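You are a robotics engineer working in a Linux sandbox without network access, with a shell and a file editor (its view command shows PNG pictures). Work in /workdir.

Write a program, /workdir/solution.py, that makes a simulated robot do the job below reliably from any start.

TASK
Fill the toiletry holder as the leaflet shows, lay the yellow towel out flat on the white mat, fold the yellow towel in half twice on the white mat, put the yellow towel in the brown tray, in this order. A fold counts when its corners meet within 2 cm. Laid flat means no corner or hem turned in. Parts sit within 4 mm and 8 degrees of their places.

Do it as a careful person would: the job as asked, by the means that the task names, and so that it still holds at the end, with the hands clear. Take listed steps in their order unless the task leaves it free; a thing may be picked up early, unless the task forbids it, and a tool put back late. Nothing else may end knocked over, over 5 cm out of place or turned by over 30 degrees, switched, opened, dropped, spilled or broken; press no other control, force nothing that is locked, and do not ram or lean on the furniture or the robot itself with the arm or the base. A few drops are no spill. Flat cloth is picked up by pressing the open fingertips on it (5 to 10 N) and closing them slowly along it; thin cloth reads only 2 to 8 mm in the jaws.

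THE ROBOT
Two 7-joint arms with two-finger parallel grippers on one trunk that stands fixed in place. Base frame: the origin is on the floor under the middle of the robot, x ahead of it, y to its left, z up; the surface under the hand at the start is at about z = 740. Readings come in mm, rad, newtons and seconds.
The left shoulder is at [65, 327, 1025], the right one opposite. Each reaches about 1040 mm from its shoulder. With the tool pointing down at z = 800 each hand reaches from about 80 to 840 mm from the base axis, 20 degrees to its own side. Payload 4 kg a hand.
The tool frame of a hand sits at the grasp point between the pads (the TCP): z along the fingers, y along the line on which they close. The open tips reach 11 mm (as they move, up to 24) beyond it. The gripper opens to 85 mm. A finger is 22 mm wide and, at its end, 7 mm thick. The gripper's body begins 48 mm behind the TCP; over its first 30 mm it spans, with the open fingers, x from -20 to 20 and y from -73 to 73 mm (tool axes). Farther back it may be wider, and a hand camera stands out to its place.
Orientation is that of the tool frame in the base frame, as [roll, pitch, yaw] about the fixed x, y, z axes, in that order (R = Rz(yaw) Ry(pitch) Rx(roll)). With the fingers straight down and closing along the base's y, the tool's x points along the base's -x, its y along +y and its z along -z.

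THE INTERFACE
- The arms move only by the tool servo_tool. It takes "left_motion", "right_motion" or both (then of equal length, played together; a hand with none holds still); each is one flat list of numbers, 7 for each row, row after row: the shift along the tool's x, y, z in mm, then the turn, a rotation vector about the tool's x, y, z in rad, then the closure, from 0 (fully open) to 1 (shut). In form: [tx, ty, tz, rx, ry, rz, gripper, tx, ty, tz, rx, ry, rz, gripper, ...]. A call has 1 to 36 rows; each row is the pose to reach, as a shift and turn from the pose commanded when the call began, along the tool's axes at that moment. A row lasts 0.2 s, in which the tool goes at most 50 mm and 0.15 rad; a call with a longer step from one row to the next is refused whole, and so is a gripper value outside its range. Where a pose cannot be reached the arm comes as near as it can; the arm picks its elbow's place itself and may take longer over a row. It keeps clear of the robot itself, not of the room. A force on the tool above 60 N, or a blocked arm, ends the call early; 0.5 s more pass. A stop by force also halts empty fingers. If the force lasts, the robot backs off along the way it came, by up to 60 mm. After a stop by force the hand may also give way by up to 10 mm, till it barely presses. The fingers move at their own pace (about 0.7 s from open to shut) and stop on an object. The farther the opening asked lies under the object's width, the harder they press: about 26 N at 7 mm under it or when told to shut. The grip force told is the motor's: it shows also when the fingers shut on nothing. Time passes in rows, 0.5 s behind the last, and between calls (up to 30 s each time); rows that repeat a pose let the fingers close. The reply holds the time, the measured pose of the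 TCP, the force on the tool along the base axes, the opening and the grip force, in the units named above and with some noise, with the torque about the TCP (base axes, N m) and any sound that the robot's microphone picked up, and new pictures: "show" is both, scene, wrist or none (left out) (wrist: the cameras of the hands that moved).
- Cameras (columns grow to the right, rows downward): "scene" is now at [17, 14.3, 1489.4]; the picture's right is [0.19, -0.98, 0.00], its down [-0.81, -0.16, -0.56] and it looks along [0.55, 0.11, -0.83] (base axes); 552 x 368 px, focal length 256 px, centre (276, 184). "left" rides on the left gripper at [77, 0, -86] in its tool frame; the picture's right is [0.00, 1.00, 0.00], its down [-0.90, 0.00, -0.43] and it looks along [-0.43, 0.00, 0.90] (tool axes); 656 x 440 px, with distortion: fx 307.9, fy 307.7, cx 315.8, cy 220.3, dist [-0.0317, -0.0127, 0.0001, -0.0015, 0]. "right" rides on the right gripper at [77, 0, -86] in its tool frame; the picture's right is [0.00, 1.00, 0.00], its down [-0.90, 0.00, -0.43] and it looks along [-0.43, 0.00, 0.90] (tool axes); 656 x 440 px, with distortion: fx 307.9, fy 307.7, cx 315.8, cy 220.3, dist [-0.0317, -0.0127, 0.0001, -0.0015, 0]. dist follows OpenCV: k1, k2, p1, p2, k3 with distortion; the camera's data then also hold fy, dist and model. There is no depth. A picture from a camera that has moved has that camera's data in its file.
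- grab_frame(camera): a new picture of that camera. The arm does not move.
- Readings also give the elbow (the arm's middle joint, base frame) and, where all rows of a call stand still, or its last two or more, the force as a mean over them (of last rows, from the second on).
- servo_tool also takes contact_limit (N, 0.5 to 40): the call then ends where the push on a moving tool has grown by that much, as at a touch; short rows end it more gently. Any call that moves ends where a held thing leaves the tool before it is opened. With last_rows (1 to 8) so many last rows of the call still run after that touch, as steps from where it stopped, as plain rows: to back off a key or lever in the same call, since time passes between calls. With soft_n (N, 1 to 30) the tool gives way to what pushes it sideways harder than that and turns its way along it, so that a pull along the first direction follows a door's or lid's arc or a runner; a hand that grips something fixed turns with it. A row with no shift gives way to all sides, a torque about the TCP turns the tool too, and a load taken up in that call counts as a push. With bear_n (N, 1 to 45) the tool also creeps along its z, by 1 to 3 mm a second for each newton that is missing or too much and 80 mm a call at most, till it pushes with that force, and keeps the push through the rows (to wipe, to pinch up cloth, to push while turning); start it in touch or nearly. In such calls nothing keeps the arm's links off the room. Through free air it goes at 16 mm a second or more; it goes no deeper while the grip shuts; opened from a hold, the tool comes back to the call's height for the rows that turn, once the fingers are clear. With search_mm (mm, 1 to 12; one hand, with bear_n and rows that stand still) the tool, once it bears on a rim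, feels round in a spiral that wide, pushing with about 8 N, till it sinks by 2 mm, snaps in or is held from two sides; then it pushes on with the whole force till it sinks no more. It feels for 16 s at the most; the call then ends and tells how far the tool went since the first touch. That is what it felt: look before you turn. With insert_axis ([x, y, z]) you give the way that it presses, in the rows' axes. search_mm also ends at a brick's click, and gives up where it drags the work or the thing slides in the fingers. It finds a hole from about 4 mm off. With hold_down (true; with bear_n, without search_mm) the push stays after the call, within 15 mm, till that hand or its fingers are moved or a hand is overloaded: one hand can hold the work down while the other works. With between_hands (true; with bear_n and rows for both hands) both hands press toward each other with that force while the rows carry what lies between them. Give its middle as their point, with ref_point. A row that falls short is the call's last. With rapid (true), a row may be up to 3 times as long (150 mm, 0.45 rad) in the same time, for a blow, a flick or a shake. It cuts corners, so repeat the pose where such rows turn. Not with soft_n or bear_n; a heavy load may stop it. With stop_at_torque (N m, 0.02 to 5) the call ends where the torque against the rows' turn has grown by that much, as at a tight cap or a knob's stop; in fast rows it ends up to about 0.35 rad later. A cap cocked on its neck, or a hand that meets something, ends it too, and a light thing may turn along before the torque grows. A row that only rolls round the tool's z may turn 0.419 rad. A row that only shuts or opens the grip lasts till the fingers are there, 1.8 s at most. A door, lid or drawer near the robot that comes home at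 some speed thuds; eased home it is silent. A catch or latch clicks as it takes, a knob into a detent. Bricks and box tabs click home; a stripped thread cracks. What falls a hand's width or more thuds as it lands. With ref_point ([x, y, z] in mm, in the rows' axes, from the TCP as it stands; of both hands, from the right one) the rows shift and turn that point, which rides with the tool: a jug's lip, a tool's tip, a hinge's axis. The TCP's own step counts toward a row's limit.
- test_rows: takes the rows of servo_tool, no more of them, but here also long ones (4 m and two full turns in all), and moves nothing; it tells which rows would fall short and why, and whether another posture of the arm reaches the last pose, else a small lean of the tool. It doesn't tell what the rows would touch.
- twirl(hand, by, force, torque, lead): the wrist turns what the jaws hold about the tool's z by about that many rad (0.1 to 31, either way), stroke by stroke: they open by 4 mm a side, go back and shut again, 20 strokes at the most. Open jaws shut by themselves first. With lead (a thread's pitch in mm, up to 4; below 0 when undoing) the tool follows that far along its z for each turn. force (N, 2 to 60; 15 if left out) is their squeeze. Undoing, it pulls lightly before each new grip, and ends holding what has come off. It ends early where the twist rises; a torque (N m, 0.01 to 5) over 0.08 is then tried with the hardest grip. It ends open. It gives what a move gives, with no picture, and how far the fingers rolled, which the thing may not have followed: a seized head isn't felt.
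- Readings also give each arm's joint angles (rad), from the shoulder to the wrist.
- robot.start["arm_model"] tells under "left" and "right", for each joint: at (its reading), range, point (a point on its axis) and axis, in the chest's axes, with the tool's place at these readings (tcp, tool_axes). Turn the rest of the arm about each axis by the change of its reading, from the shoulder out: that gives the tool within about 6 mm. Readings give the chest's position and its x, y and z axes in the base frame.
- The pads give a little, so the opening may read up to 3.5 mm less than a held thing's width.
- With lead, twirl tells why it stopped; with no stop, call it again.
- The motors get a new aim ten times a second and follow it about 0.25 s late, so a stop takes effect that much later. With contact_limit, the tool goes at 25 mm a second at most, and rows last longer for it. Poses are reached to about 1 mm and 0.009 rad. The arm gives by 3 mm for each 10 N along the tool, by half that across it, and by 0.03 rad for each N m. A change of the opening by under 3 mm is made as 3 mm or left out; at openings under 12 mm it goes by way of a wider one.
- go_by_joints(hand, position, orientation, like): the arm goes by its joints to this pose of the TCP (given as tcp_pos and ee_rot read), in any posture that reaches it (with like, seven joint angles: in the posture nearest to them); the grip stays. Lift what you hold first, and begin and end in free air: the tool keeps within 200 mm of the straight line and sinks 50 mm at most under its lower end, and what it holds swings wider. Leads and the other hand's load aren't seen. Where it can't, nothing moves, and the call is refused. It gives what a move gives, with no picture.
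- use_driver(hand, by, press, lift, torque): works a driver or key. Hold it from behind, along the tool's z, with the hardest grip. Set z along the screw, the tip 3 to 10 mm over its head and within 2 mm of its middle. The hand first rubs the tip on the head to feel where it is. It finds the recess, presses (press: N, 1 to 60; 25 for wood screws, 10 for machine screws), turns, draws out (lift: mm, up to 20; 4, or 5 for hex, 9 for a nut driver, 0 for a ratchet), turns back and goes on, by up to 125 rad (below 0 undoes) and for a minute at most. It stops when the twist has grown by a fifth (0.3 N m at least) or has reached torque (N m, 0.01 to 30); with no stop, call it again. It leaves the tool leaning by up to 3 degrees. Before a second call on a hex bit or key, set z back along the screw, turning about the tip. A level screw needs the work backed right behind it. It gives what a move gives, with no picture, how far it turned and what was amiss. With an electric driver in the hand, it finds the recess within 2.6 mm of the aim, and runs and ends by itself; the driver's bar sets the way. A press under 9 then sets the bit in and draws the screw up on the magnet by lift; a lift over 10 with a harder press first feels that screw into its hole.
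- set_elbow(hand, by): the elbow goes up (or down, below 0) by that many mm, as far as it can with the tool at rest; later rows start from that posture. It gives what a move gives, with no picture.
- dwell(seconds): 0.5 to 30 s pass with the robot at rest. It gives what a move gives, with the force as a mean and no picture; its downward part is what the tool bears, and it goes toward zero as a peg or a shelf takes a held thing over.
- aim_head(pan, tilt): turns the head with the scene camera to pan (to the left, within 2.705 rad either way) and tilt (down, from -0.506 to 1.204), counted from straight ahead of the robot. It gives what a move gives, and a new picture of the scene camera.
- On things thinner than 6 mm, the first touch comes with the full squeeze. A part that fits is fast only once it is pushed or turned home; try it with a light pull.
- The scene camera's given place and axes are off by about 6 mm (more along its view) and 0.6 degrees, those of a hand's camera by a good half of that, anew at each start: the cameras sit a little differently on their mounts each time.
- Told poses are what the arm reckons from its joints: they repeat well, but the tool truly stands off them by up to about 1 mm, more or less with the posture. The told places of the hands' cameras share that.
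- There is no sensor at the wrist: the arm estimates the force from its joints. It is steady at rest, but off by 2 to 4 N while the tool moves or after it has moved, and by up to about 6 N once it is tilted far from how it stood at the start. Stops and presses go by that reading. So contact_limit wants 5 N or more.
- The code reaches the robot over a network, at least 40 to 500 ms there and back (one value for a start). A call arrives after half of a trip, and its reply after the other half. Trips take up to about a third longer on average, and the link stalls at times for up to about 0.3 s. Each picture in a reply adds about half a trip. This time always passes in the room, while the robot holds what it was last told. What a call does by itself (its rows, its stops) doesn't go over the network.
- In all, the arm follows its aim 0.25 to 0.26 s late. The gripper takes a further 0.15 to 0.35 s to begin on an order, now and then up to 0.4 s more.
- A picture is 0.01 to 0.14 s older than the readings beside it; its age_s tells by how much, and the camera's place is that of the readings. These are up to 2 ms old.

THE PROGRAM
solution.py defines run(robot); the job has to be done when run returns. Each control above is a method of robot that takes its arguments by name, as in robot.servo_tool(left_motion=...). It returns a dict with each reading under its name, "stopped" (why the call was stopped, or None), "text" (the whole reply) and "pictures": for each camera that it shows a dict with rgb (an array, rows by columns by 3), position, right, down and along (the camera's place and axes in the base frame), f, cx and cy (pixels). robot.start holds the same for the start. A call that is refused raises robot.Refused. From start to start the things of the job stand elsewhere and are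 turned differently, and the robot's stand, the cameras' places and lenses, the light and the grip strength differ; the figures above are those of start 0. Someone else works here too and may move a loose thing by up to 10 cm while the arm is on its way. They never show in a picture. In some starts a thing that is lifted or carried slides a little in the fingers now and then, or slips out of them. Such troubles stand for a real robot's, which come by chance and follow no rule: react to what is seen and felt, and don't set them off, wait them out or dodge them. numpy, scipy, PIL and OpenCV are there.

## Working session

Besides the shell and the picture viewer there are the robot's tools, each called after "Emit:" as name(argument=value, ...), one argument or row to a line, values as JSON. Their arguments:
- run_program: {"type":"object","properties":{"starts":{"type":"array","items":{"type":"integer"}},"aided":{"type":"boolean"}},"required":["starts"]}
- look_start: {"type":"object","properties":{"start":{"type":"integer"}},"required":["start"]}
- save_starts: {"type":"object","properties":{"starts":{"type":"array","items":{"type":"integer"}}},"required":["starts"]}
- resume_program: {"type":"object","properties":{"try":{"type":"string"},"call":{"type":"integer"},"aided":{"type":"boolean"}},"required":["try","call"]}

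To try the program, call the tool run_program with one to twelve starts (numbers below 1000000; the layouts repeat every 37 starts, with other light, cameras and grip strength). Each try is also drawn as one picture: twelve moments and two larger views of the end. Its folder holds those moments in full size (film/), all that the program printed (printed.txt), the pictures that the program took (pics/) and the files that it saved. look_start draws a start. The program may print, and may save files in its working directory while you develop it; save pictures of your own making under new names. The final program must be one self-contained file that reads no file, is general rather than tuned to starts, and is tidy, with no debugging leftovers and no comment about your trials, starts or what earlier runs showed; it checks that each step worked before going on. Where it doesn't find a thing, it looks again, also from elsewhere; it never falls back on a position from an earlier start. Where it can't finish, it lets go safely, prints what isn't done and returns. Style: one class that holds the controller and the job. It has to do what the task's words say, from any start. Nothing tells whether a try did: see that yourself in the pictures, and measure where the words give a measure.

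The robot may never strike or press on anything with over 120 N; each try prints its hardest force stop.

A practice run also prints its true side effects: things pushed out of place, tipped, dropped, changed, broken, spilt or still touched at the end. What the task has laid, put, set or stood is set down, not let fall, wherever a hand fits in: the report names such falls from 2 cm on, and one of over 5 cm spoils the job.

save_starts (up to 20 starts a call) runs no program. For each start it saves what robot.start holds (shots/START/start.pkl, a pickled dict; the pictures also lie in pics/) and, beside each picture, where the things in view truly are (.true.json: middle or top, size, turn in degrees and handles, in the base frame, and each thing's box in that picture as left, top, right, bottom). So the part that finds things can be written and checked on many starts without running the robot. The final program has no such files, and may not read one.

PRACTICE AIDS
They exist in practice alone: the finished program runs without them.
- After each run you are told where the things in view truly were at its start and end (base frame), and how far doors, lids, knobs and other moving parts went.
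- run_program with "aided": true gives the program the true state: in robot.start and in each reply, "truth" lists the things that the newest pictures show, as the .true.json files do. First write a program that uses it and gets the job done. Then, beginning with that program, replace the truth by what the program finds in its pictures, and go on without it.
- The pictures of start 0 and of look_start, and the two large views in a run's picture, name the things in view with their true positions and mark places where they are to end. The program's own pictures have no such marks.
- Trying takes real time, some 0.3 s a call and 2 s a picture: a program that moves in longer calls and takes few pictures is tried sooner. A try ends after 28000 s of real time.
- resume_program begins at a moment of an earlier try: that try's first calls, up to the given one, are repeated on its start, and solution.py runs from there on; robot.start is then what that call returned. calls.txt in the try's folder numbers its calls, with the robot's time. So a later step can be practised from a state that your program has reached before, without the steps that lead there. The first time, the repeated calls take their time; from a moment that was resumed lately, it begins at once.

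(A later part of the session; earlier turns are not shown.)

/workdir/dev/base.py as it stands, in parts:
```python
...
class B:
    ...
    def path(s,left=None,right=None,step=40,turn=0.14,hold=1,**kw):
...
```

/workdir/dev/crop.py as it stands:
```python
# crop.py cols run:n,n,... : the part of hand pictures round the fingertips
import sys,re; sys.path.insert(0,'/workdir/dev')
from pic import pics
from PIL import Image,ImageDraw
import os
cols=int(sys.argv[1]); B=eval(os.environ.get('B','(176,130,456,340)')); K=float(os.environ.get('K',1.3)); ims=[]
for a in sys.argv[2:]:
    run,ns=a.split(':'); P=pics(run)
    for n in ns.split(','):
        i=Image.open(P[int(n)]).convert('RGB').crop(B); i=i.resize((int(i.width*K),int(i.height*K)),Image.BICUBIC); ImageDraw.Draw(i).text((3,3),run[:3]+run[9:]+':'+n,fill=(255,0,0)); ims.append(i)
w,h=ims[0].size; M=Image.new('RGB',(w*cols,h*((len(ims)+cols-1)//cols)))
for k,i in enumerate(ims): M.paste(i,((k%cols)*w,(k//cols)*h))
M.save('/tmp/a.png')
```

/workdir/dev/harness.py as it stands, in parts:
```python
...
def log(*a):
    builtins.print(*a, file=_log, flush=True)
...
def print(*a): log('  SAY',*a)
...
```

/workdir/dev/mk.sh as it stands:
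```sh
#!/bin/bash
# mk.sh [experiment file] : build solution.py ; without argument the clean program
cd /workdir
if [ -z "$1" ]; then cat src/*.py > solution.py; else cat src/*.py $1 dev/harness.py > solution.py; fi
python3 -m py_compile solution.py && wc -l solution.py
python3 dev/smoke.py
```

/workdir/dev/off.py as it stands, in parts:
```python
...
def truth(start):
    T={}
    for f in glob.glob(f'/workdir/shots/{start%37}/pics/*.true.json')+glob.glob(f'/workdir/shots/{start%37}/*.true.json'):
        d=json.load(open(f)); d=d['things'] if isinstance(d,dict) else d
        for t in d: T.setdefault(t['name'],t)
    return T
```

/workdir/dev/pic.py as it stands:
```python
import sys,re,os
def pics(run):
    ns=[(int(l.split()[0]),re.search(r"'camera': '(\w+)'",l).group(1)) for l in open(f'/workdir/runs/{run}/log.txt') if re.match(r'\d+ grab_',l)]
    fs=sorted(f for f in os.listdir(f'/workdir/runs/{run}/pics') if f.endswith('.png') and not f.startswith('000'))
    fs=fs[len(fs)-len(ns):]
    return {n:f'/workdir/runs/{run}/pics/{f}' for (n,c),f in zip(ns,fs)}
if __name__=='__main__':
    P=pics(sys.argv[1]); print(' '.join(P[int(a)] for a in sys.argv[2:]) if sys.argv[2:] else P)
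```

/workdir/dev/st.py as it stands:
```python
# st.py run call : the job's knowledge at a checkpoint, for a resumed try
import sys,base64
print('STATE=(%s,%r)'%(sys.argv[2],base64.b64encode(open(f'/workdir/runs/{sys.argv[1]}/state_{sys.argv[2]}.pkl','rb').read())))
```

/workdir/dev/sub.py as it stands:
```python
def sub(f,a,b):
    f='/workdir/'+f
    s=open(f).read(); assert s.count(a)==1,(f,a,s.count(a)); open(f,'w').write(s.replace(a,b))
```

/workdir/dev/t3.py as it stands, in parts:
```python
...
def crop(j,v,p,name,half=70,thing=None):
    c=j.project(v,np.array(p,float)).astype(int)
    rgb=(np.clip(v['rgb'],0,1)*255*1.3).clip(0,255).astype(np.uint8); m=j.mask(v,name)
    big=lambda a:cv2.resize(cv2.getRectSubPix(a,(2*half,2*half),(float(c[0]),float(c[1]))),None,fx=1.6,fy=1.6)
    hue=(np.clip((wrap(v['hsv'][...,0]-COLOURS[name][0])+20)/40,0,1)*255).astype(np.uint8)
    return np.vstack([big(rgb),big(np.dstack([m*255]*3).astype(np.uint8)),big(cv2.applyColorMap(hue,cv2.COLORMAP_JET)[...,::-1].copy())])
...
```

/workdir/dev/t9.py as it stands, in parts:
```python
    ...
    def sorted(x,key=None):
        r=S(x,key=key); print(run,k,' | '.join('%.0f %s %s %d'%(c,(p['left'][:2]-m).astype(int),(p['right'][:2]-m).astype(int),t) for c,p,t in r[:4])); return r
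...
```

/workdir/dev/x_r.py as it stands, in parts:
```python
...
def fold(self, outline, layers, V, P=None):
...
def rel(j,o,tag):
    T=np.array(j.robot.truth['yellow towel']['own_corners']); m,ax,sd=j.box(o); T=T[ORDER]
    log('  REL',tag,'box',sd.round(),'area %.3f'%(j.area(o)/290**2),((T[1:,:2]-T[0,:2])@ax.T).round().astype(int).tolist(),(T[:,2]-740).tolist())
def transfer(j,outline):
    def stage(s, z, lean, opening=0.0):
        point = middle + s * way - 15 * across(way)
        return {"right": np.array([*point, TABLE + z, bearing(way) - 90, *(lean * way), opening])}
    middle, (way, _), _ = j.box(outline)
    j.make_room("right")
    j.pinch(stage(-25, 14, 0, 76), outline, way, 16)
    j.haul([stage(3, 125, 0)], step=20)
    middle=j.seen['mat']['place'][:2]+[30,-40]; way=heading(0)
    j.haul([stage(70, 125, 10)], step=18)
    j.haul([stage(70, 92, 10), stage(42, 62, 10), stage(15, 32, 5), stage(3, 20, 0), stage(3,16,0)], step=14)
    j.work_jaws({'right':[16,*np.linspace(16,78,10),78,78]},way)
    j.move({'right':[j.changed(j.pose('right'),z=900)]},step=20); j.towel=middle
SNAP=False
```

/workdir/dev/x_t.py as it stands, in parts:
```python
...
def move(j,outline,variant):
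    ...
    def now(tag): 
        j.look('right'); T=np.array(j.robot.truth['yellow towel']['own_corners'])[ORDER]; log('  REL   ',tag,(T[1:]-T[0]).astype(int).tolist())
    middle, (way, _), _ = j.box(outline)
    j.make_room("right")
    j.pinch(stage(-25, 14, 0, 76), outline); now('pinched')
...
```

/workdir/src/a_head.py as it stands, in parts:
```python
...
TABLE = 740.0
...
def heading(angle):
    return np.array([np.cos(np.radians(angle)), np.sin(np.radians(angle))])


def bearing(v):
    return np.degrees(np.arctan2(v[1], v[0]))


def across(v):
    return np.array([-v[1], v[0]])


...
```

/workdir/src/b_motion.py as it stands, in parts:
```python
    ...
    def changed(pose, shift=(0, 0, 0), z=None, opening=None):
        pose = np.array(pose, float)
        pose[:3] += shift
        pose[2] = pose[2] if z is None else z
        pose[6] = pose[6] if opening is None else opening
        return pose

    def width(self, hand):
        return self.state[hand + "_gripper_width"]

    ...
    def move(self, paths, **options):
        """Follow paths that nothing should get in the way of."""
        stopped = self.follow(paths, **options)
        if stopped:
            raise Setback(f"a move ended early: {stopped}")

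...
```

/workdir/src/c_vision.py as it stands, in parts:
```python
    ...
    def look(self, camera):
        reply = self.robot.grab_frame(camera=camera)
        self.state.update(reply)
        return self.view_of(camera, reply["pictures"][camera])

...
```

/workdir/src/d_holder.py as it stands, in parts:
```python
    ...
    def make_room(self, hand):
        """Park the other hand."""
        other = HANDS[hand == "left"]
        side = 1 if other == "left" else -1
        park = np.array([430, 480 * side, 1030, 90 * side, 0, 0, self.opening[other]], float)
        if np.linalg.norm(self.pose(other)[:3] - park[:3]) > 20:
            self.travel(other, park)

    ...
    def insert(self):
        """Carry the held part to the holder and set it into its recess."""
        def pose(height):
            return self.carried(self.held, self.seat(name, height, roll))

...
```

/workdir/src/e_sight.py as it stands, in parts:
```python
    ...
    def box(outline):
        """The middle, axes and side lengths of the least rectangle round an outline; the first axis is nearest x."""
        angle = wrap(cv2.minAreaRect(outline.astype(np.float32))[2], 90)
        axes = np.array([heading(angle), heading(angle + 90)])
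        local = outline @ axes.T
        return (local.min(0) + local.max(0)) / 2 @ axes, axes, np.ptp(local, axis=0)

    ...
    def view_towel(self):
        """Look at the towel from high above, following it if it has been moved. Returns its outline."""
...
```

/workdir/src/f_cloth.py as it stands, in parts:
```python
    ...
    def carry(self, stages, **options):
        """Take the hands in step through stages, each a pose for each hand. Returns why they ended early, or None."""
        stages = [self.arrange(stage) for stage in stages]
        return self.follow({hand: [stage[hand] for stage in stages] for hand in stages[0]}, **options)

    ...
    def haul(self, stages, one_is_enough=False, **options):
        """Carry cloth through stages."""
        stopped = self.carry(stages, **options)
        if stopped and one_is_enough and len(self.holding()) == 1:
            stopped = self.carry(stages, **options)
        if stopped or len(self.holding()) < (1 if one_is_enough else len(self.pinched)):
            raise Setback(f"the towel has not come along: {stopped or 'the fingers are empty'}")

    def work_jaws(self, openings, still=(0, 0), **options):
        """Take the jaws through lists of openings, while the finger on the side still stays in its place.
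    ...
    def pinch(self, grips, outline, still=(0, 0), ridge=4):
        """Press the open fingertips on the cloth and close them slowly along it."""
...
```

Emit:
resume_program(
  try="056_start2",
  call=62,
  aided=true,
)

```text
start 2: the program ran to its end; ended at 244 s after 40 calls; force stops 0; side effects: none; picture: runs/059_start2/film.png
truly, at the start (base frame, mm): toiletry holder middle [404.0, 402.0, 754.0], turned -101.0 degrees; orange hair wash bottle middle [669.0, 343.0, 783.0], turned 16.0 degrees; green hair balm bottle middle [597.0, 391.0, 783.0], turned 157.0 degrees; blue shower gel bottle middle [451.0, 589.0, 783.0], turned 10.0 degrees; purple hand cream bottle middle [576.0, 561.0, 783.0], turned -25.0 degrees; red bath foam bottle middle [680.0, 470.0, 783.0], turned -89.0 degrees; pink soap bar middle [505.0, 535.0, 762.0], turned 165.0 degrees; yellow towel middle [424.0, -325.0, 752.0], its own corners [[338.0, -226.0, 743.0], [426.0, -498.0, 745.0], [502.0, -411.0, 743.0], [425.0, -158.0, 761.0]], 46% lying open; white mat top [530.0, 100.0, 742.0], turned -90.0 degrees; brown tray top [691.0, -243.0, 745.0], turned -59.0 degrees; toiletry leaflet middle [881.0, 290.0, 873.0], turned -104.0 degrees
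truly, at the end (base frame, mm): toiletry holder middle [404.0, 402.0, 754.0], turned -101.0 degrees; orange hair wash bottle middle [669.0, 343.0, 783.0], turned 16.0 degrees; green hair balm bottle middle [597.0, 391.0, 783.0], turned 157.0 degrees; blue shower gel bottle middle [451.0, 589.0, 783.0], turned 10.0 degrees; purple hand cream bottle middle [576.0, 561.0, 783.0], turned -25.0 degrees; red bath foam bottle middle [680.0, 470.0, 783.0], turned -89.0 degrees; pink soap bar middle [505.0, 535.0, 762.0], turned 165.0 degrees; yellow towel middle [655.0, 53.0, 754.0], its own corners [[753.0, 41.0, 766.0], [746.0, 40.0, 743.0], [751.0, 45.0, 748.0], [755.0, 55.0, 753.0]], 28% lying open; white mat top [530.0, 100.0, 742.0], turned -90.0 degrees; brown tray top [691.0, -243.0, 745.0], turned -59.0 degrees; brown tray middle [691.0, -243.0, 752.0], turned -59.0 degrees; toiletry leaflet middle [881.0, 290.0, 873.0], turned -104.0 degrees
```

```bash
cd /workdir && grep -E "VAR|Error|Setback" runs/059*/log.txt; python3 - <<'EOF'
import sys,os; sys.path.insert(0,'dev')
from pic import pics
P=sorted(pics('059_start2')); os.system('B="(130,20,530,260)" K=1.8 python3 dev/crop.py 2 059_start2:%d,%d'%tuple(P[-2:]))
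EOF
```

```text
VAR start [674.0, -32.0] [[7, 0], [16, 5], [0, -4]] [5.0, 10.0, 16.0, 30.0] F 0.3
VAR pressing [673.0, -33.0] [[7, 0], [16, 5], [1, -4]] [5.0, 10.0, 16.0, 30.0] F 0.7
VAR crease [673.0, -33.0] [[7, 0], [16, 5], [1, -4]] [5.0, 10.0, 16.0, 30.0] F -2.5
VAR on [673.0, -33.0] [[7, 0], [16, 5], [1, -4]] [5.0, 10.0, 16.0, 30.0] F 1.6
VAR stroke 26 [673.0, -33.0] [[7, 0], [16, 5], [1, -4]] [5.0, 10.0, 16.0, 29.0] F -1.3
VAR on [673.0, -33.0] [[7, 0], [16, 5], [1, -4]] [5.0, 10.0, 16.0, 29.0] F 1.0
VAR stroke 23 [681.0, -29.0] [[7, 1], [16, 6], [5, -3]] [5.0, 10.0, 16.0, 29.0] F -0.8
VAR on [681.0, -29.0] [[7, 1], [15, 6], [5, -3]] [5.0, 10.0, 16.0, 29.0] F 2.0
VAR stroke 20 [746.0, 40.0] [[5, 5], [9, 15], [7, 1]] [3.0, 8.0, 13.0, 26.0] F 1.5
```

View /tmp/a.png

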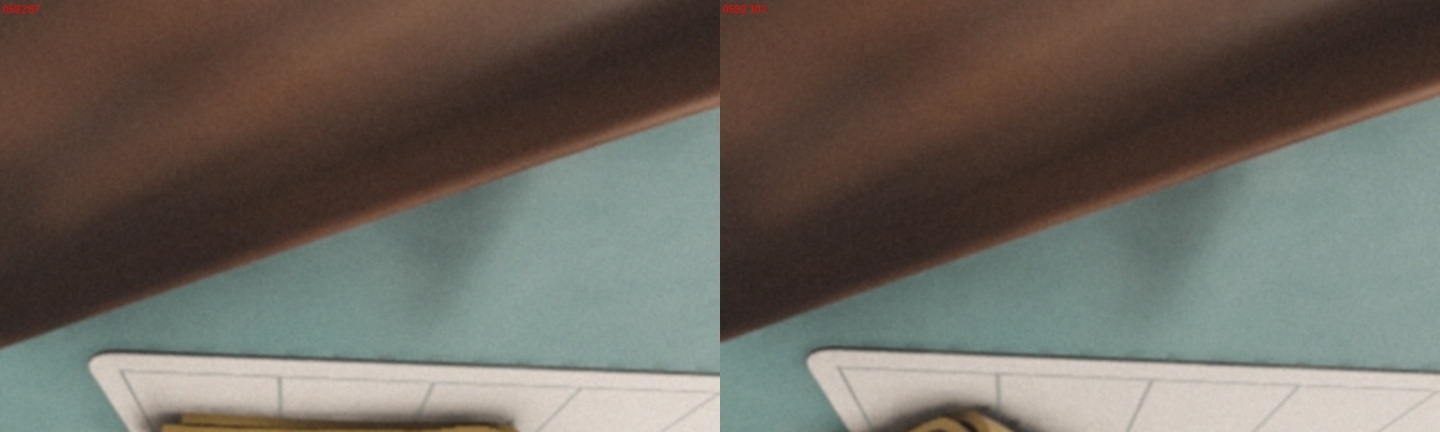

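```bash
cd /workdir && python3 - <<'EOF'
s=open('/workdir/dev/x_r.py').read()
a=s.index('def transfer'); b=s.index('SNAP=False')
s=s[:a]+'''def transfer(j,outline,s0=-25,aside=15,W=76,path=((67,92,10),(39,62,10),(12,32,5),(0,20,0),(0,16,0))):
    def stage(s, z, lean, opening=0.0):
        point = middle + s * way - aside * across(way)
        return {"right": np.array([*point, TABLE + z, bearing(way) - 90, *(lean * way), opening])}
    def say(tag):
        T=np.array(j.robot.truth['yellow towel']['own_corners'])[ORDER]; p=j.pose('right')
        log('  REL    ',tag,'w%.0f'%j.width('right'),np.c_[(T[:,:2]-p[:2])@np.array([way,across(way)]).T,T[:,2]-p[2]].round().astype(int).tolist())
    middle, (way, _), _ = j.box(outline)
    j.make_room("right")
    j.pinch(stage(s0, 14, 0, W), outline, way, 16); s1=s0+(W-20)/2; say('pinch')
    j.haul([stage(s1, 125, 0)], step=20)
    middle=j.seen['mat']['place'][:2]+[30,-40]; way=heading(0)
    j.haul([stage(s1+path[0][0], 125, path[0][2])], step=18); say('hang')
    j.haul([stage(s1+s,z,l) for s,z,l in path], step=14); say('land')
    j.work_jaws({'right':[16,*np.linspace(16,W+2,10),W+2,W+2]},way)
    j.move({'right':[j.changed(j.pose('right'),z=900)]},step=20); j.towel=middle
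'''+s[b:]
open('/workdir/dev/x_r.py','w').write(s)
EOF
cat > /tmp/m.py <<'EOF'
PAR={1:(12,32,11,0,16,38,6), 2:(19,34,2,8,16,38,8)}
def TT(j): return np.array(j.robot.truth['yellow towel']['own_corners'])
def main(j):
    global ORDER
    log('CLEARED')
    fold(j,j.view_towel(),2,pinned); o=j.view_towel(); ORDER=np.argsort(TT(j)[:,2]); rel(j,o,'start')
    for v in ((5,25,76,((20,70,0),(15,45,0),(0,22,0),(0,16,0))),(-25,0,76),(-25,40,76),(-15,15,56)):
        transfer(j,o,*v); o=j.view_towel(); rel(j,o,v[:3])
EOF
dev/mk.sh "/tmp/st.py dev/x_r.py /tmp/m.py"
```

```text
1522 solution.py
smoke ok: servo_tool
```

Emit:
resume_program(
  try="056_start2",
  call=62,
  aided=true,
)

```text
start 2: the program ran to its end; ended at 373 s after 84 calls; force stops 0; side effects: none; picture: runs/060_start2/film.png
truly, at the start (base frame, mm): toiletry holder middle [404.0, 402.0, 754.0], turned -101.0 degrees; orange hair wash bottle middle [669.0, 343.0, 783.0], turned 16.0 degrees; green hair balm bottle middle [597.0, 391.0, 783.0], turned 157.0 degrees; blue shower gel bottle middle [451.0, 589.0, 783.0], turned 10.0 degrees; purple hand cream bottle middle [576.0, 561.0, 783.0], turned -25.0 degrees; red bath foam bottle middle [680.0, 470.0, 783.0], turned -89.0 degrees; pink soap bar middle [505.0, 535.0, 762.0], turned 165.0 degrees; yellow towel middle [424.0, -325.0, 752.0], its own corners [[338.0, -226.0, 743.0], [426.0, -498.0, 745.0], [502.0, -411.0, 743.0], [425.0, -158.0, 761.0]], 46% lying open; white mat top [530.0, 100.0, 742.0], turned -90.0 degrees; brown tray top [691.0, -243.0, 745.0], turned -59.0 degrees; toiletry leaflet middle [881.0, 290.0, 873.0], turned -104.0 degrees
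truly, at the end (base frame, mm): toiletry holder middle [404.0, 402.0, 754.0], turned -101.0 degrees; orange hair wash bottle middle [669.0, 343.0, 783.0], turned 16.0 degrees; green hair balm bottle middle [597.0, 391.0, 783.0], turned 157.0 degrees; blue shower gel bottle middle [451.0, 589.0, 783.0], turned 10.0 degrees; purple hand cream bottle middle [576.0, 561.0, 783.0], turned -25.0 degrees; red bath foam bottle middle [680.0, 470.0, 783.0], turned -89.0 degrees; pink soap bar middle [505.0, 535.0, 762.0], turned 165.0 degrees; yellow towel middle [558.0, 56.0, 763.0], its own corners [[599.0, -16.0, 763.0], [607.0, -11.0, 745.0], [612.0, -12.0, 752.0], [614.0, -8.0, 758.0]], 19% lying open; white mat top [530.0, 100.0, 742.0], turned -90.0 degrees; brown tray top [691.0, -243.0, 745.0], turned -59.0 degrees
```

```bash
cd /workdir && grep -E "REL|Error|Setback" runs/060*/log.txt | sed 's/\.\([] ]\)/\1/g; s/  */ /g; s/, /,/g'; cat > dev/outs.py <<'EOF'
# outs.py run [first] : numbers of the pictures that view_towel used
import sys,re
n=None; out=[]
for l in open(f'/workdir/runs/{sys.argv[1]}/log.txt'):
    if re.match(r'\d+ grab_',l): n=l.split()[0]
    if ' OUT ' in l: out.append(n)
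print(sys.argv[1]+':'+','.join(out[int(sys.argv[2]) if sys.argv[2:] else 0:]))
EOF
B="(236,70,396,250)" K=1.5 python3 dev/crop.py 5 $(python3 dev/outs.py 060_start2 1)
```

```text
 REL start box [154 149] area 0.254 [[8,0],[12,5],[-1,4]] [5.0,11.0,18.0,26.0]
 REL pinch w21 [[31,-47,-10],[39,-46,-6],[44,-39,0],[38,-39,6]]
 REL hang w19 [[14,-43,-38],[27,-45,-32],[33,-41,-28],[36,-37,-9]]
 REL land w19 [[32,-42,-18],[41,-43,-13],[43,-39,-9],[35,-40,-2]]
 REL (5,25,76) box [113 152] area 0.189 [[7,-2],[11,2],[-1,-2]] [5.0,11.0,17.0,22.0]
 REL pinch w20 [[43,-68,-9],[51,-70,-3],[55,-63,4],[48,-66,10]]
 REL hang w20 [[17,-73,-47],[29,-72,-42],[35,-67,-38],[37,-70,-18]]
 REL land w20 [[46,-72,-13],[53,-71,-7],[56,-64,0],[46,-69,5]]
 REL (-25,0,76) box [108 151] area 0.170 [[8,1],[11,7],[1,0]] [5.0,11.0,18.0,22.0]
 REL pinch w21 [[40,-32,-9],[47,-30,-2],[49,-24,5],[38,-30,11]]
 REL hang w20 [[15,-32,-50],[29,-33,-42],[35,-30,-35],[37,-34,-11]]
 REL land w20 [[43,-31,-12],[48,-32,-4],[47,-30,3],[35,-34,6]]
 REL (-25,40,76) box [114 153] area 0.179 [[5,-1],[6,1],[-5,-4]] [5.0,12.0,18.0,24.0]
 REL pinch w23 [[51,-52,-11],[57,-51,-4],[59,-44,4],[50,-28,18]]
 REL hang w21 [[24,-53,-57],[38,-55,-47],[45,-50,-38],[47,-27,23]]
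 REL land w20 [[56,-51,-16],[61,-51,-9],[61,-46,-1],[50,-28,17]]
 REL (-15,15,56) box [114 152] area 0.178 [[5,-1],[7,3],[-8,-6]] [5.0,12.0,18.0,23.0]
```

View /tmp/a.png

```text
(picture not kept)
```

```bash
cd /workdir && python3 - <<'EOF'
import sys; sys.path.insert(0,'/workdir/dev')
from sub import sub
sub('dev/x_r.py',"j.work_jaws({'right':[16,*np.linspace(16,W+2,10),W+2,W+2]},way)","r=j.work_jaws({'right':[18,18,*np.linspace(18,W+4,13),W+4,W+4]},way,bear_n=5); say('open %s z%.0f'%(r,j.pose('right')[2]-740))")
EOF
cat > /tmp/m.py <<'EOF'
PAR={1:(12,32,11,0,16,38,6), 2:(19,34,2,8,16,38,8)}
def TT(j): return np.array(j.robot.truth['yellow towel']['own_corners'])
def main(j):
    global ORDER
    log('CLEARED')
    fold(j,j.view_towel(),2,pinned); o=j.view_towel(); ORDER=np.argsort(TT(j)[:,2]); rel(j,o,'start')
    A=(5,20,76,((20,70,0),(15,45,0),(0,22,0),(0,16,0))); B=(-25,10,76); C=(-8,12,76,((45,80,5),(28,52,5),(8,27,0),(0,16,0)))
    for v in (A,C,B,A):
        transfer(j,o,*v); o=j.view_towel(); rel(j,o,v[:3])
EOF
dev/mk.sh "/tmp/st.py dev/x_r.py /tmp/m.py"
```

```text
1523 solution.py
smoke ok: servo_tool
```

Emit:
resume_program(
  try="056_start2",
  call=62,
  aided=true,
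)

```text
start 2: the program ran to its end; ended at 352 s after 82 calls; force stops 0; side effects: none; picture: runs/061_start2/film.png
truly, at the start (base frame, mm): toiletry holder middle [404.0, 402.0, 754.0], turned -101.0 degrees; orange hair wash bottle middle [669.0, 343.0, 783.0], turned 16.0 degrees; green hair balm bottle middle [597.0, 391.0, 783.0], turned 157.0 degrees; blue shower gel bottle middle [451.0, 589.0, 783.0], turned 10.0 degrees; purple hand cream bottle middle [576.0, 561.0, 783.0], turned -25.0 degrees; red bath foam bottle middle [680.0, 470.0, 783.0], turned -89.0 degrees; pink soap bar middle [505.0, 535.0, 762.0], turned 165.0 degrees; yellow towel middle [424.0, -325.0, 752.0], its own corners [[338.0, -226.0, 743.0], [426.0, -498.0, 745.0], [502.0, -411.0, 743.0], [425.0, -158.0, 761.0]], 46% lying open; white mat top [530.0, 100.0, 742.0], turned -90.0 degrees; brown tray top [691.0, -243.0, 745.0], turned -59.0 degrees; toiletry leaflet middle [881.0, 290.0, 873.0], turned -104.0 degrees
truly, at the end (base frame, mm): toiletry holder middle [404.0, 402.0, 754.0], turned -101.0 degrees; orange hair wash bottle middle [669.0, 343.0, 783.0], turned 16.0 degrees; green hair balm bottle middle [597.0, 391.0, 783.0], turned 157.0 degrees; blue shower gel bottle middle [451.0, 589.0, 783.0], turned 10.0 degrees; purple hand cream bottle middle [576.0, 561.0, 783.0], turned -25.0 degrees; red bath foam bottle middle [680.0, 470.0, 783.0], turned -89.0 degrees; pink soap bar middle [505.0, 535.0, 762.0], turned 165.0 degrees; yellow towel middle [580.0, 56.0, 765.0], its own corners [[611.0, -22.0, 761.0], [607.0, -16.0, 745.0], [610.0, -19.0, 750.0], [615.0, -16.0, 753.0]], 18% lying open; white mat top [530.0, 100.0, 742.0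], turned -90.0 degrees; brown tray top [691.0, -243.0, 745.0], turned -59.0 degrees
```

```bash
cd /workdir && R=$(ls runs | tail -1); echo $R; grep -E "REL|Error|Setback" runs/$R/log.txt | grep -v hang | sed 's/\.\([] ]\)/\1/g; s/  */ /g; s/, /,/g'; B="(236,60,396,250)" K=1.5 python3 dev/crop.py 5 $(python3 dev/outs.py $R 1)
```

```text
061_start2
 REL start box [151 151] area 0.253 [[8,0],[14,6],[9,1]] [5.0,10.0,15.0,28.0]
 REL pinch w21 [[27,-50,-10],[35,-50,-6],[41,-44,-2],[41,-48,4]]
 REL land w20 [[37,-46,-16],[38,-48,-11],[40,-42,-6],[40,-49,0]]
 REL open None z10 w81 [[66,-47,-5],[67,-48,1],[70,-42,6],[69,-49,14]]
 REL (5,20,76) box [115 154] area 0.180 [[3,-2],[8,3],[5,-3]] [5.0,10.0,14.0,21.0]
 REL pinch w26 [[15,-59,-7],[23,-58,-7],[31,-51,-7],[40,-54,0]]
 REL land w24 [[16,-55,-12],[25,-54,-12],[30,-49,-11],[40,-52,-1]]
 REL open None z6 w80 [[44,-56,-1],[51,-58,1],[56,-53,3],[56,-60,12]]
 REL (-8,12,76) box [118 153] area 0.180 [[6,-2],[11,2],[8,-5]] [5.0,9.0,13.0,19.0]
 REL pinch w21 [[45,-60,-10],[50,-61,-5],[53,-56,1],[49,-61,6]]
 REL land w20 [[45,-63,-14],[47,-64,-9],[51,-59,-4],[43,-66,7]]
 REL open None z9 w80 [[75,-64,-4],[78,-65,2],[82,-60,7],[73,-69,13]]
 REL (-25,10,76) box [118 155] area 0.185 [[2,-2],[8,4],[1,-6]] [5.0,10.0,16.0,21.0]
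 REL pinch w31 [[23,-49,-9],[29,-48,-7],[33,-42,-5],[37,-46,6]]
 REL land w28 [[16,-48,-15],[23,-49,-13],[27,-43,-9],[32,-47,3]]
 REL open None z4 w80 [[42,-46,1],[49,-48,3],[53,-44,6],[52,-49,15]]
 REL (5,20,76) box [109 155] area 0.175 [[4,-2],[8,2],[5,-5]] [5.0,10.0,13.0,21.0]
```

View /tmp/a.png

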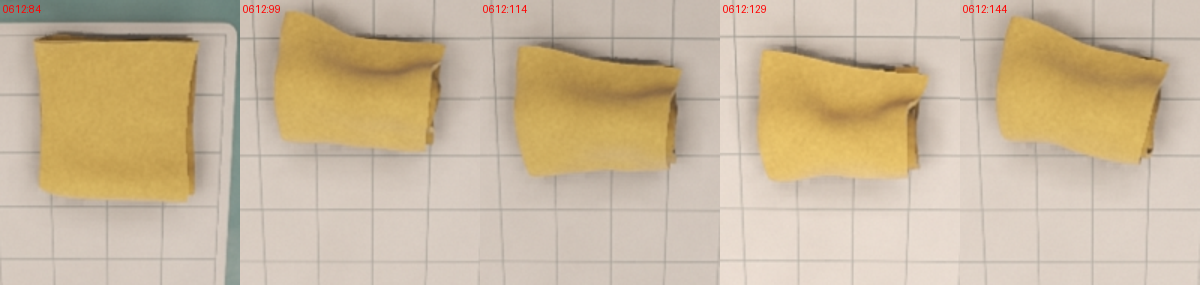

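```bash
cd /workdir && python3 dev/ftr.py 2 060_start2 | cut -c1-150; python3 dev/ftr.py 2 061_start2 | cut -c1-150; python3 - <<'EOF'
import sys; sys.path.insert(0,'/workdir/dev')
from sub import sub
sub('dev/x_r.py',"r=j.work_jaws({'right':[18,18,*np.linspace(18,W+4,13),W+4,W+4]},way,bear_n=5); say('open %s z%.0f'%(r,j.pose('right')[2]-740))",
"""j.look('right')
    for a,b in ((18,50),(50,84)): r=j.work_jaws({'right':[a,a,*np.linspace(a,b,8),b,b]},way,bear_n=7); say('open %s z%.0f'%(r,j.pose('right')[2]-740)); j.look('right')
    j.move({'right':[j.changed(j.pose('right'),z=765)]},step=20); j.look('right')""")
EOF
cat > /tmp/m.py <<'EOF'
PAR={1:(12,32,11,0,16,38,6), 2:(19,34,2,8,16,38,8)}
def TT(j): return np.array(j.robot.truth['yellow towel']['own_corners'])
def main(j):
    global ORDER
    log('CLEARED')
    fold(j,j.view_towel(),2,pinned); o=j.view_towel(); ORDER=np.argsort(TT(j)[:,2]); rel(j,o,'start')
    A=(5,20,76,((20,70,0),(15,45,0),(0,22,0),(0,16,0)))
    transfer(j,o,*A); o=j.view_towel(); rel(j,o,A[:3]); m,(way,_),sd=j.box(o); j.make_room('right')
    p=m+(sd[0]/2-55)*way-20*across(way)
    def st(z): return {'right':np.array([*p,TABLE+z,bearing(way),0,0,70])}
    j.carry([st(90)]); j.carry([st(12)],step=8,rest=6,contact_limit=15); log('  REL pat',j.pose('right')[2]-740,j.state['right_ft_force']); j.carry([st(160)]); rel(j,j.view_towel(),'pat')
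EOF
dev/mk.sh "/tmp/st.py dev/x_r.py /tmp/m.py"
```

```text
060_start2
   start top [[-288, -10, 6], [-275, -7, 21]]
  70   hands [-277, 119, 7] [-276, 2, 8] w38/37 | top [-288, -10, 7] [-274, -11, 15] | bot [0, 0, 5] [7, 0, 15]
  71   hands [-259, 118, 6] [-259, 5, 7] w9/7 | top [-258, -5, 15] [-255, -6, 22] | bot [-1, 1, 5] [6, 2, 14]
  72   hands [-260, 118, 6] [-259, 5, 7] w9/7 | top [-256, -6, 17] [-253, -6, 23] | bot [-1, 1, 5] [6, 2, 14]
  75   hands [-78, 127, 81] [-76, 11, 78] w7/5 | top [-77, -1, 90] [-75, 0, 94] | bot [-1, 1, 5] [6, 2, 14]
  78   hands [-34, 133, 29] [-27, 16, 29] w7/5 | top [-26, 4, 40] [-24, 5, 44] | bot [-1, 1, 5] [6, 1, 12]
  79   hands [-33, 134, 22] [-26, 17, 22] w7/5 | top [-25, 5, 33] [-23, 6, 37] | bot [-2, 1, 5] [5, 2, 13]
  80   hands [-19, 137, 20] [-12, 14, 20] w30/30 | top [-7, 6, 23] [3, 7, 30] | bot [-2, 3, 4] [5, 3, 11]
  81   hands [6, 136, 21] [14, 18, 21] w80/80 | top [-3, 7, 26] [10, 8, 18] | bot [-2, 3, 5] [6, 3, 11]
061_start2
   start top [[-288, -10, 6], [-275, -7, 21]]
  70   hands [-276, 120, 7] [-275, 1, 8] w38/37 | top [-288, -10, 5] [-274, -11, 14] | bot [0, 0, 5] [7, 0, 15]
  71   hands [-259, 118, 6] [-258, 4, 7] w9/8 | top [-257, -7, 4] [-255, -5, 24] | bot [0, 1, 5] [7, 2, 14]
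  73   hands [-77, 128, 80] [-73, 10, 79] w8/6 | top [-75, -2, 76] [-71, 0, 95] | bot [0, 1, 5] [7, 2, 14]
  76   hands [-34, 134, 29] [-27, 16, 28] w9/6 | top [-25, 4, 26] [-24, 6, 45] | bot [-1, 0, 5] [6, 1, 13]
  77   hands [-33, 133, 21] [-26, 15, 22] w9/6 | top [-24, 3, 19] [-23, 5, 38] | bot [-1, 0, 5] [6, 1, 15]
  78   hands [-18, 135, 20] [-11, 16, 20] w30/30 | top [-19, 5, 17] [2, 7, 35] | bot [3, 3, 4] [10, 3, 12]
  79   hands [6, 135, 22] [14, 18, 22] w80/80 | top [6, 1, 29] [12, 6, 16] | bot [-2, 0, 5] [6, 0, 10]
  80   hands [7, 135, 47] [14, 17, 47] w80/80 | top [7, 1, 28] [12, 6, 15] | bot [-2, 0, 5] [6, 0, 10]
1527 solution.py
smoke ok: servo_tool
```

Emit:
resume_program(
  try="056_start2",
  call=62,
  aided=true,
)

```text
start 2: the program ran to its end; ended at 273 s after 51 calls; force stops 0; side effects: none; picture: runs/062_start2/film.png
truly, at the start (base frame, mm): toiletry holder middle [404.0, 402.0, 754.0], turned -101.0 degrees; orange hair wash bottle middle [669.0, 343.0, 783.0], turned 16.0 degrees; green hair balm bottle middle [597.0, 391.0, 783.0], turned 157.0 degrees; blue shower gel bottle middle [451.0, 589.0, 783.0], turned 10.0 degrees; purple hand cream bottle middle [576.0, 561.0, 783.0], turned -25.0 degrees; red bath foam bottle middle [680.0, 470.0, 783.0], turned -89.0 degrees; pink soap bar middle [505.0, 535.0, 762.0], turned 165.0 degrees; yellow towel middle [424.0, -325.0, 752.0], its own corners [[338.0, -226.0, 743.0], [426.0, -498.0, 745.0], [502.0, -411.0, 743.0], [425.0, -158.0, 761.0]], 46% lying open; white mat top [530.0, 100.0, 742.0], turned -90.0 degrees; brown tray top [691.0, -243.0, 745.0], turned -59.0 degrees; toiletry leaflet middle [881.0, 290.0, 873.0], turned -104.0 degrees
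truly, at the end (base frame, mm): toiletry holder middle [404.0, 402.0, 754.0], turned -101.0 degrees; orange hair wash bottle middle [669.0, 343.0, 783.0], turned 16.0 degrees; green hair balm bottle middle [597.0, 391.0, 783.0], turned 157.0 degrees; blue shower gel bottle middle [451.0, 589.0, 783.0], turned 10.0 degrees; purple hand cream bottle middle [576.0, 561.0, 783.0], turned -25.0 degrees; red bath foam bottle middle [680.0, 470.0, 783.0], turned -89.0 degrees; pink soap bar middle [505.0, 535.0, 762.0], turned 165.0 degrees; yellow towel middle [584.0, 58.0, 763.0], its own corners [[631.0, -10.0, 766.0], [631.0, -12.0, 745.0], [636.0, -11.0, 751.0], [638.0, -8.0, 758.0]], 19% lying open; white mat top [530.0, 100.0, 742.0], turned -90.0 degrees; brown tray top [691.0, -243.0, 745.0], turned -59.0 degrees
```

```bash
cd /workdir && R=$(ls runs | tail -1); echo $R; grep -E "REL|Error|Setback" runs/$R/log.txt | grep -v hang | sed 's/\.\([] ]\)/\1/g; s/  */ /g; s/, /,/g'; python3 - <<EOF
import sys,os; sys.path.insert(0,'dev')
from pic import pics
P=sorted(pics('$R')); os.system('B="(166,70,466,350)" K=0.85 python3 dev/crop.py 6 $R:'+','.join(map(str,P[-6:])))
EOF
```

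```text
062_start2
 REL start box [153 148] area 0.250 [[7,0],[8,3],[-6,4]] [5.0,12.0,20.0,23.0]
 REL pinch w20 [[31,-51,-10],[38,-51,-4],[41,-46,2],[38,-26,16]]
 REL land w19 [[30,-51,-17],[36,-51,-12],[38,-47,-7],[40,-27,7]]
 REL open None z15 w50 [[46,-52,-10],[51,-51,-4],[53,-47,1],[52,-31,14]]
 REL open None z3 w85 [[65,-51,2],[70,-50,8],[71,-47,14],[69,-32,25]]
 REL (5,20,76) box [109 154] area 0.174 [[5,2],[7,5],[0,6]] [5.0,10.0,15.0,23.0]
 REL pat 16.700154885751203 [-0.8,0.9,6.7]
 REL pat box [114 153] area 0.189 [[5,1],[7,5],[0,2]] [5.0,11.0,18.0,26.0]
```

View /tmp/a.png

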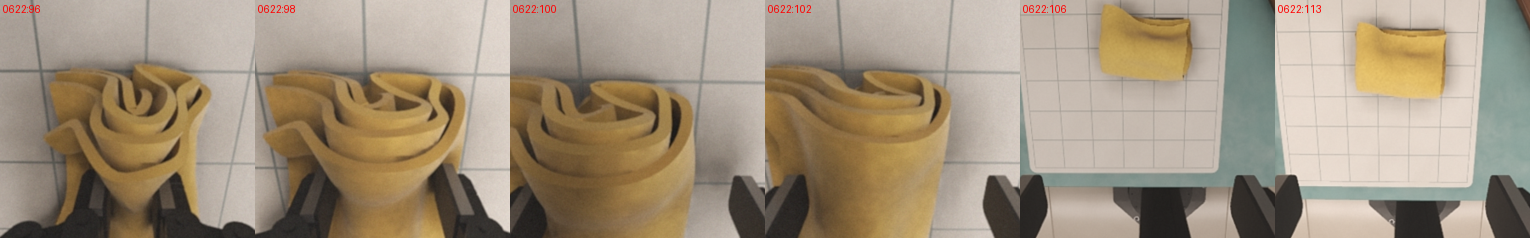

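```bash
cd /workdir; ls src dev; wc -l src/*; cat src/g_fold.py src/h_tray.py
```

```text
dev:
a.png
b.png
base.py
bg.py
cam.py
col.py
col2.py
col3.py
crop.py
e1.py
e2.py
e3.py
e4.py
fl.py
ftr.py
gaps.py
grips.py
harness.py
hg.py
last.sh
leaf.py
lg.sh
m0.png
m12.png
m24.png
m36.png
mk.sh
mont.py
off.py
ort.py
outs.py
p.sh
pic.py
res.py
slides.py
smoke.py
spr.py
st.py
sub.py
sum.sh
t1.py
t2.py
t3.py
t4.py
t5.py
t6.py
t7.py
t8.py
t9.py
ttr.py
tv.py
tv2.py
tv3.py
tv4.py
v.py
x_all.py
x_f.py
x_g.py
x_p.py
x_r.py
x_t.py
x_top.py
x_tow.py

src:
a_head.py
b_motion.py
c_vision.py
d_holder.py
e_sight.py
f_cloth.py
g_fold.py
h_tray.py
z_run.py
  114 src/a_head.py
  164 src/b_motion.py
  277 src/c_vision.py
  394 src/d_holder.py
   87 src/e_sight.py
  159 src/f_cloth.py
   47 src/g_fold.py
   57 src/h_tray.py
   85 src/z_run.py
 1384 total

    # ---------------------------------------------------------------- folding the towel

    def corner_near(self, view, expected, outward):
        """The towel's corner that points outward near where it is expected."""
        outline = self.silhouette(view, expected, 45)
        near = [] if outline is None else outline[np.linalg.norm(outline - expected, axis=1) < 40]
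        if len(near) < 20:
            raise Setback("the towel has slid away")
        return near[(near @ outward).argmax()] + 1.5 * outward

    def fold(self, outline, layers):
        """Carry a hem over onto the opposite one: the left hem of the flat towel, the near end of the strip."""
        def stage(points, z, lean, opening=0.0):
            poses = {hand: np.array([*point, TABLE + z, bearing(way) + 90, *(lean * way), opening])
                     for hand, point in zip(HANDS, points)}
            if layers == 2:
                poses["left"][4:6] -= 12 * across(way)
                poses["right"][3:6] += [-180, *(12 * across(way))]
            return poses

        # The second fold pushes its inner layer out; the first one allows for half of that by a shear.
        inset, short, shear, lean = {1: (12, 32, 11, 0), 2: (19, 38, -1, 10)}[layers]
        level = 9 + 10 * layers
        left, right, right_goal, left_goal = np.roll(self.corners(outline), -1 - layers, 0)
        way = unit(left_goal + right_goal - left - right) if layers == 1 else unit(left_goal - left)
        inward = np.array([[-1], [1]]) * across(way)
        if layers == 2:  # the open side of the strip has no single corner
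            end = outline[(outline - left) @ inward[0] > 100]
            right = left + 146 * inward[0] + np.percentile((end - left) @ way, 3) * way
        starts = np.array([left, right]) + inset * inward
        goals = starts + (np.array([left_goal, right_goal]) - starts) @ way[:, None] * way
        self.pinch(stage(starts + 16 * way, 4 * layers, 3 + 3 * layers, 38), outline)
        self.haul([stage(starts + share * (goals - starts), z, tilt)
                   for share, z, tilt in ((0.07, 35, 6), (0.27, 80, 5), (0.51, 125, 0), (0.72, 85, 0))], step=20, rest=2)
        corners = np.array([self.corner_near(self.look(hand), goal, way - side)
                            for hand, goal, side in zip(HANDS, (left_goal, right_goal), inward)])
        aside = (corners - [left, right]).mean(0) if layers == 1 else corners[0] - left_goal
        goals += ((corners - goals) @ way)[:, None] * way + (shear + aside @ across(way)) * across(way)
        points = goals - short * way
        self.haul([stage(points - 10 * way, level + 15, lean / 2), stage(points, level, lean)], step=20)
        self.carry([stage(points, level, lean, 50)] * 3, rest=0)
        # The open fingers smooth the hem forward before they rise.
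        self.carry([stage(points + s * way, level + z, 6 + 3 * layers, 50) for s, z in ((15, 0), (58, 0), (64, 21))],
                   step=12, rest=0)
        self.carry([{hand: self.changed(self.pose(hand), z=900) for hand in HANDS}])
        self.towel = (3 * goals + starts).mean(0) / 4

    # ---------------------------------------------------------------- putting the towel away

    def view_tray(self):
        """Look at the tray from high above, following it if it has been moved."""
        mat = self.seen["mat"]["place"]
        elsewhere = [mat + offset for offset in ((150, -330, 0), (-50, -450, 0), (200, -600, 0), (200, -50, 0))]
        self.make_room("right")
        for _ in range(7):
            if "tray" not in self.seen and not elsewhere:
                break
            near = self.seen.pop("tray")["place"] if "tray" in self.seen else elsewhere.pop(0)
            self.travel("right", self.vantage("right", near, 1200))
            tray = self.find(self.look("right"), "tray", near, 260)
            if tray:
                self.seen["tray"] = tray
                if np.linalg.norm(tray["place"][:2] - near[:2]) < 60:
                    return
        raise Setback("the tray is not to be seen")

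    def put_in_tray(self, outline):
        """Pinch the folded towel up through all its layers and lay it down in the tray, far end first."""
        def stage(s, z, lean, opening=0.0):
            point = middle + s * way - 22 * across(way)
            return {"right": np.array([*point, TABLE + z, bearing(way) - 90, *(lean * way), opening])}

        middle, (way, _), _ = self.box(outline)
        self.make_room("right")
        self.pinch(stage(-25, 14, 0, 76), outline)
        if self.width("right") < 14:
            raise Setback("not all layers of the towel are in the fingers")
        self.haul([stage(-25, 125, 0)], step=20)
        for _ in range(4):
            middle, way = self.seen["tray"]["place"][:2], heading(wrap(bearing(self.seen["tray"]["turn"][:, 0]), 90))
            self.haul([stage(30, 125, 12)], step=18)
            tray = self.fit([self.look("right")], "tray", self.seen["tray"], (4, 4, 0.1, 0.05, 0.05, 2))
            if tray["support"] > 0.4:
                break
            self.view_tray()
        self.haul([stage(30, 88, 12), stage(-15, 50, 12), stage(-35, 30, 3), stage(-25, 21, 0)], step=18)
        self.carry([stage(-25, 21, 0, 80)] * 3, rest=0)
        self.carry([stage(-25, 160, 0, 80)], step=20)
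        self.towel = middle

    def bring_to_mat(self, outline):
        """Pinch up an untidy towel in its middle and set it down on the mat."""
        def stage(point, z, opening=0.0):
            return {"right": np.array([*point, TABLE + z, -90, 0, 0, opening])}

        places = (outline[::20, None] + outline[::20]).reshape(-1, 2) / 2
        middle = max(places, key=lambda place: cv2.pointPolygonTest(outline.astype(np.float32), tuple(place), True))
        goal = self.towel_place() + [0, -40]
        self.make_room("right")
        self.pinch(stage(middle, 8, 60), outline)
        self.haul([stage(middle, 270), stage(goal + [60, 0], 270), stage(goal, 60), stage(goal, 30)], step=25)
        self.carry([stage(goal, 30, 80)] * 3 + [stage(goal, 160, 80)])
        self.towel = goal
```

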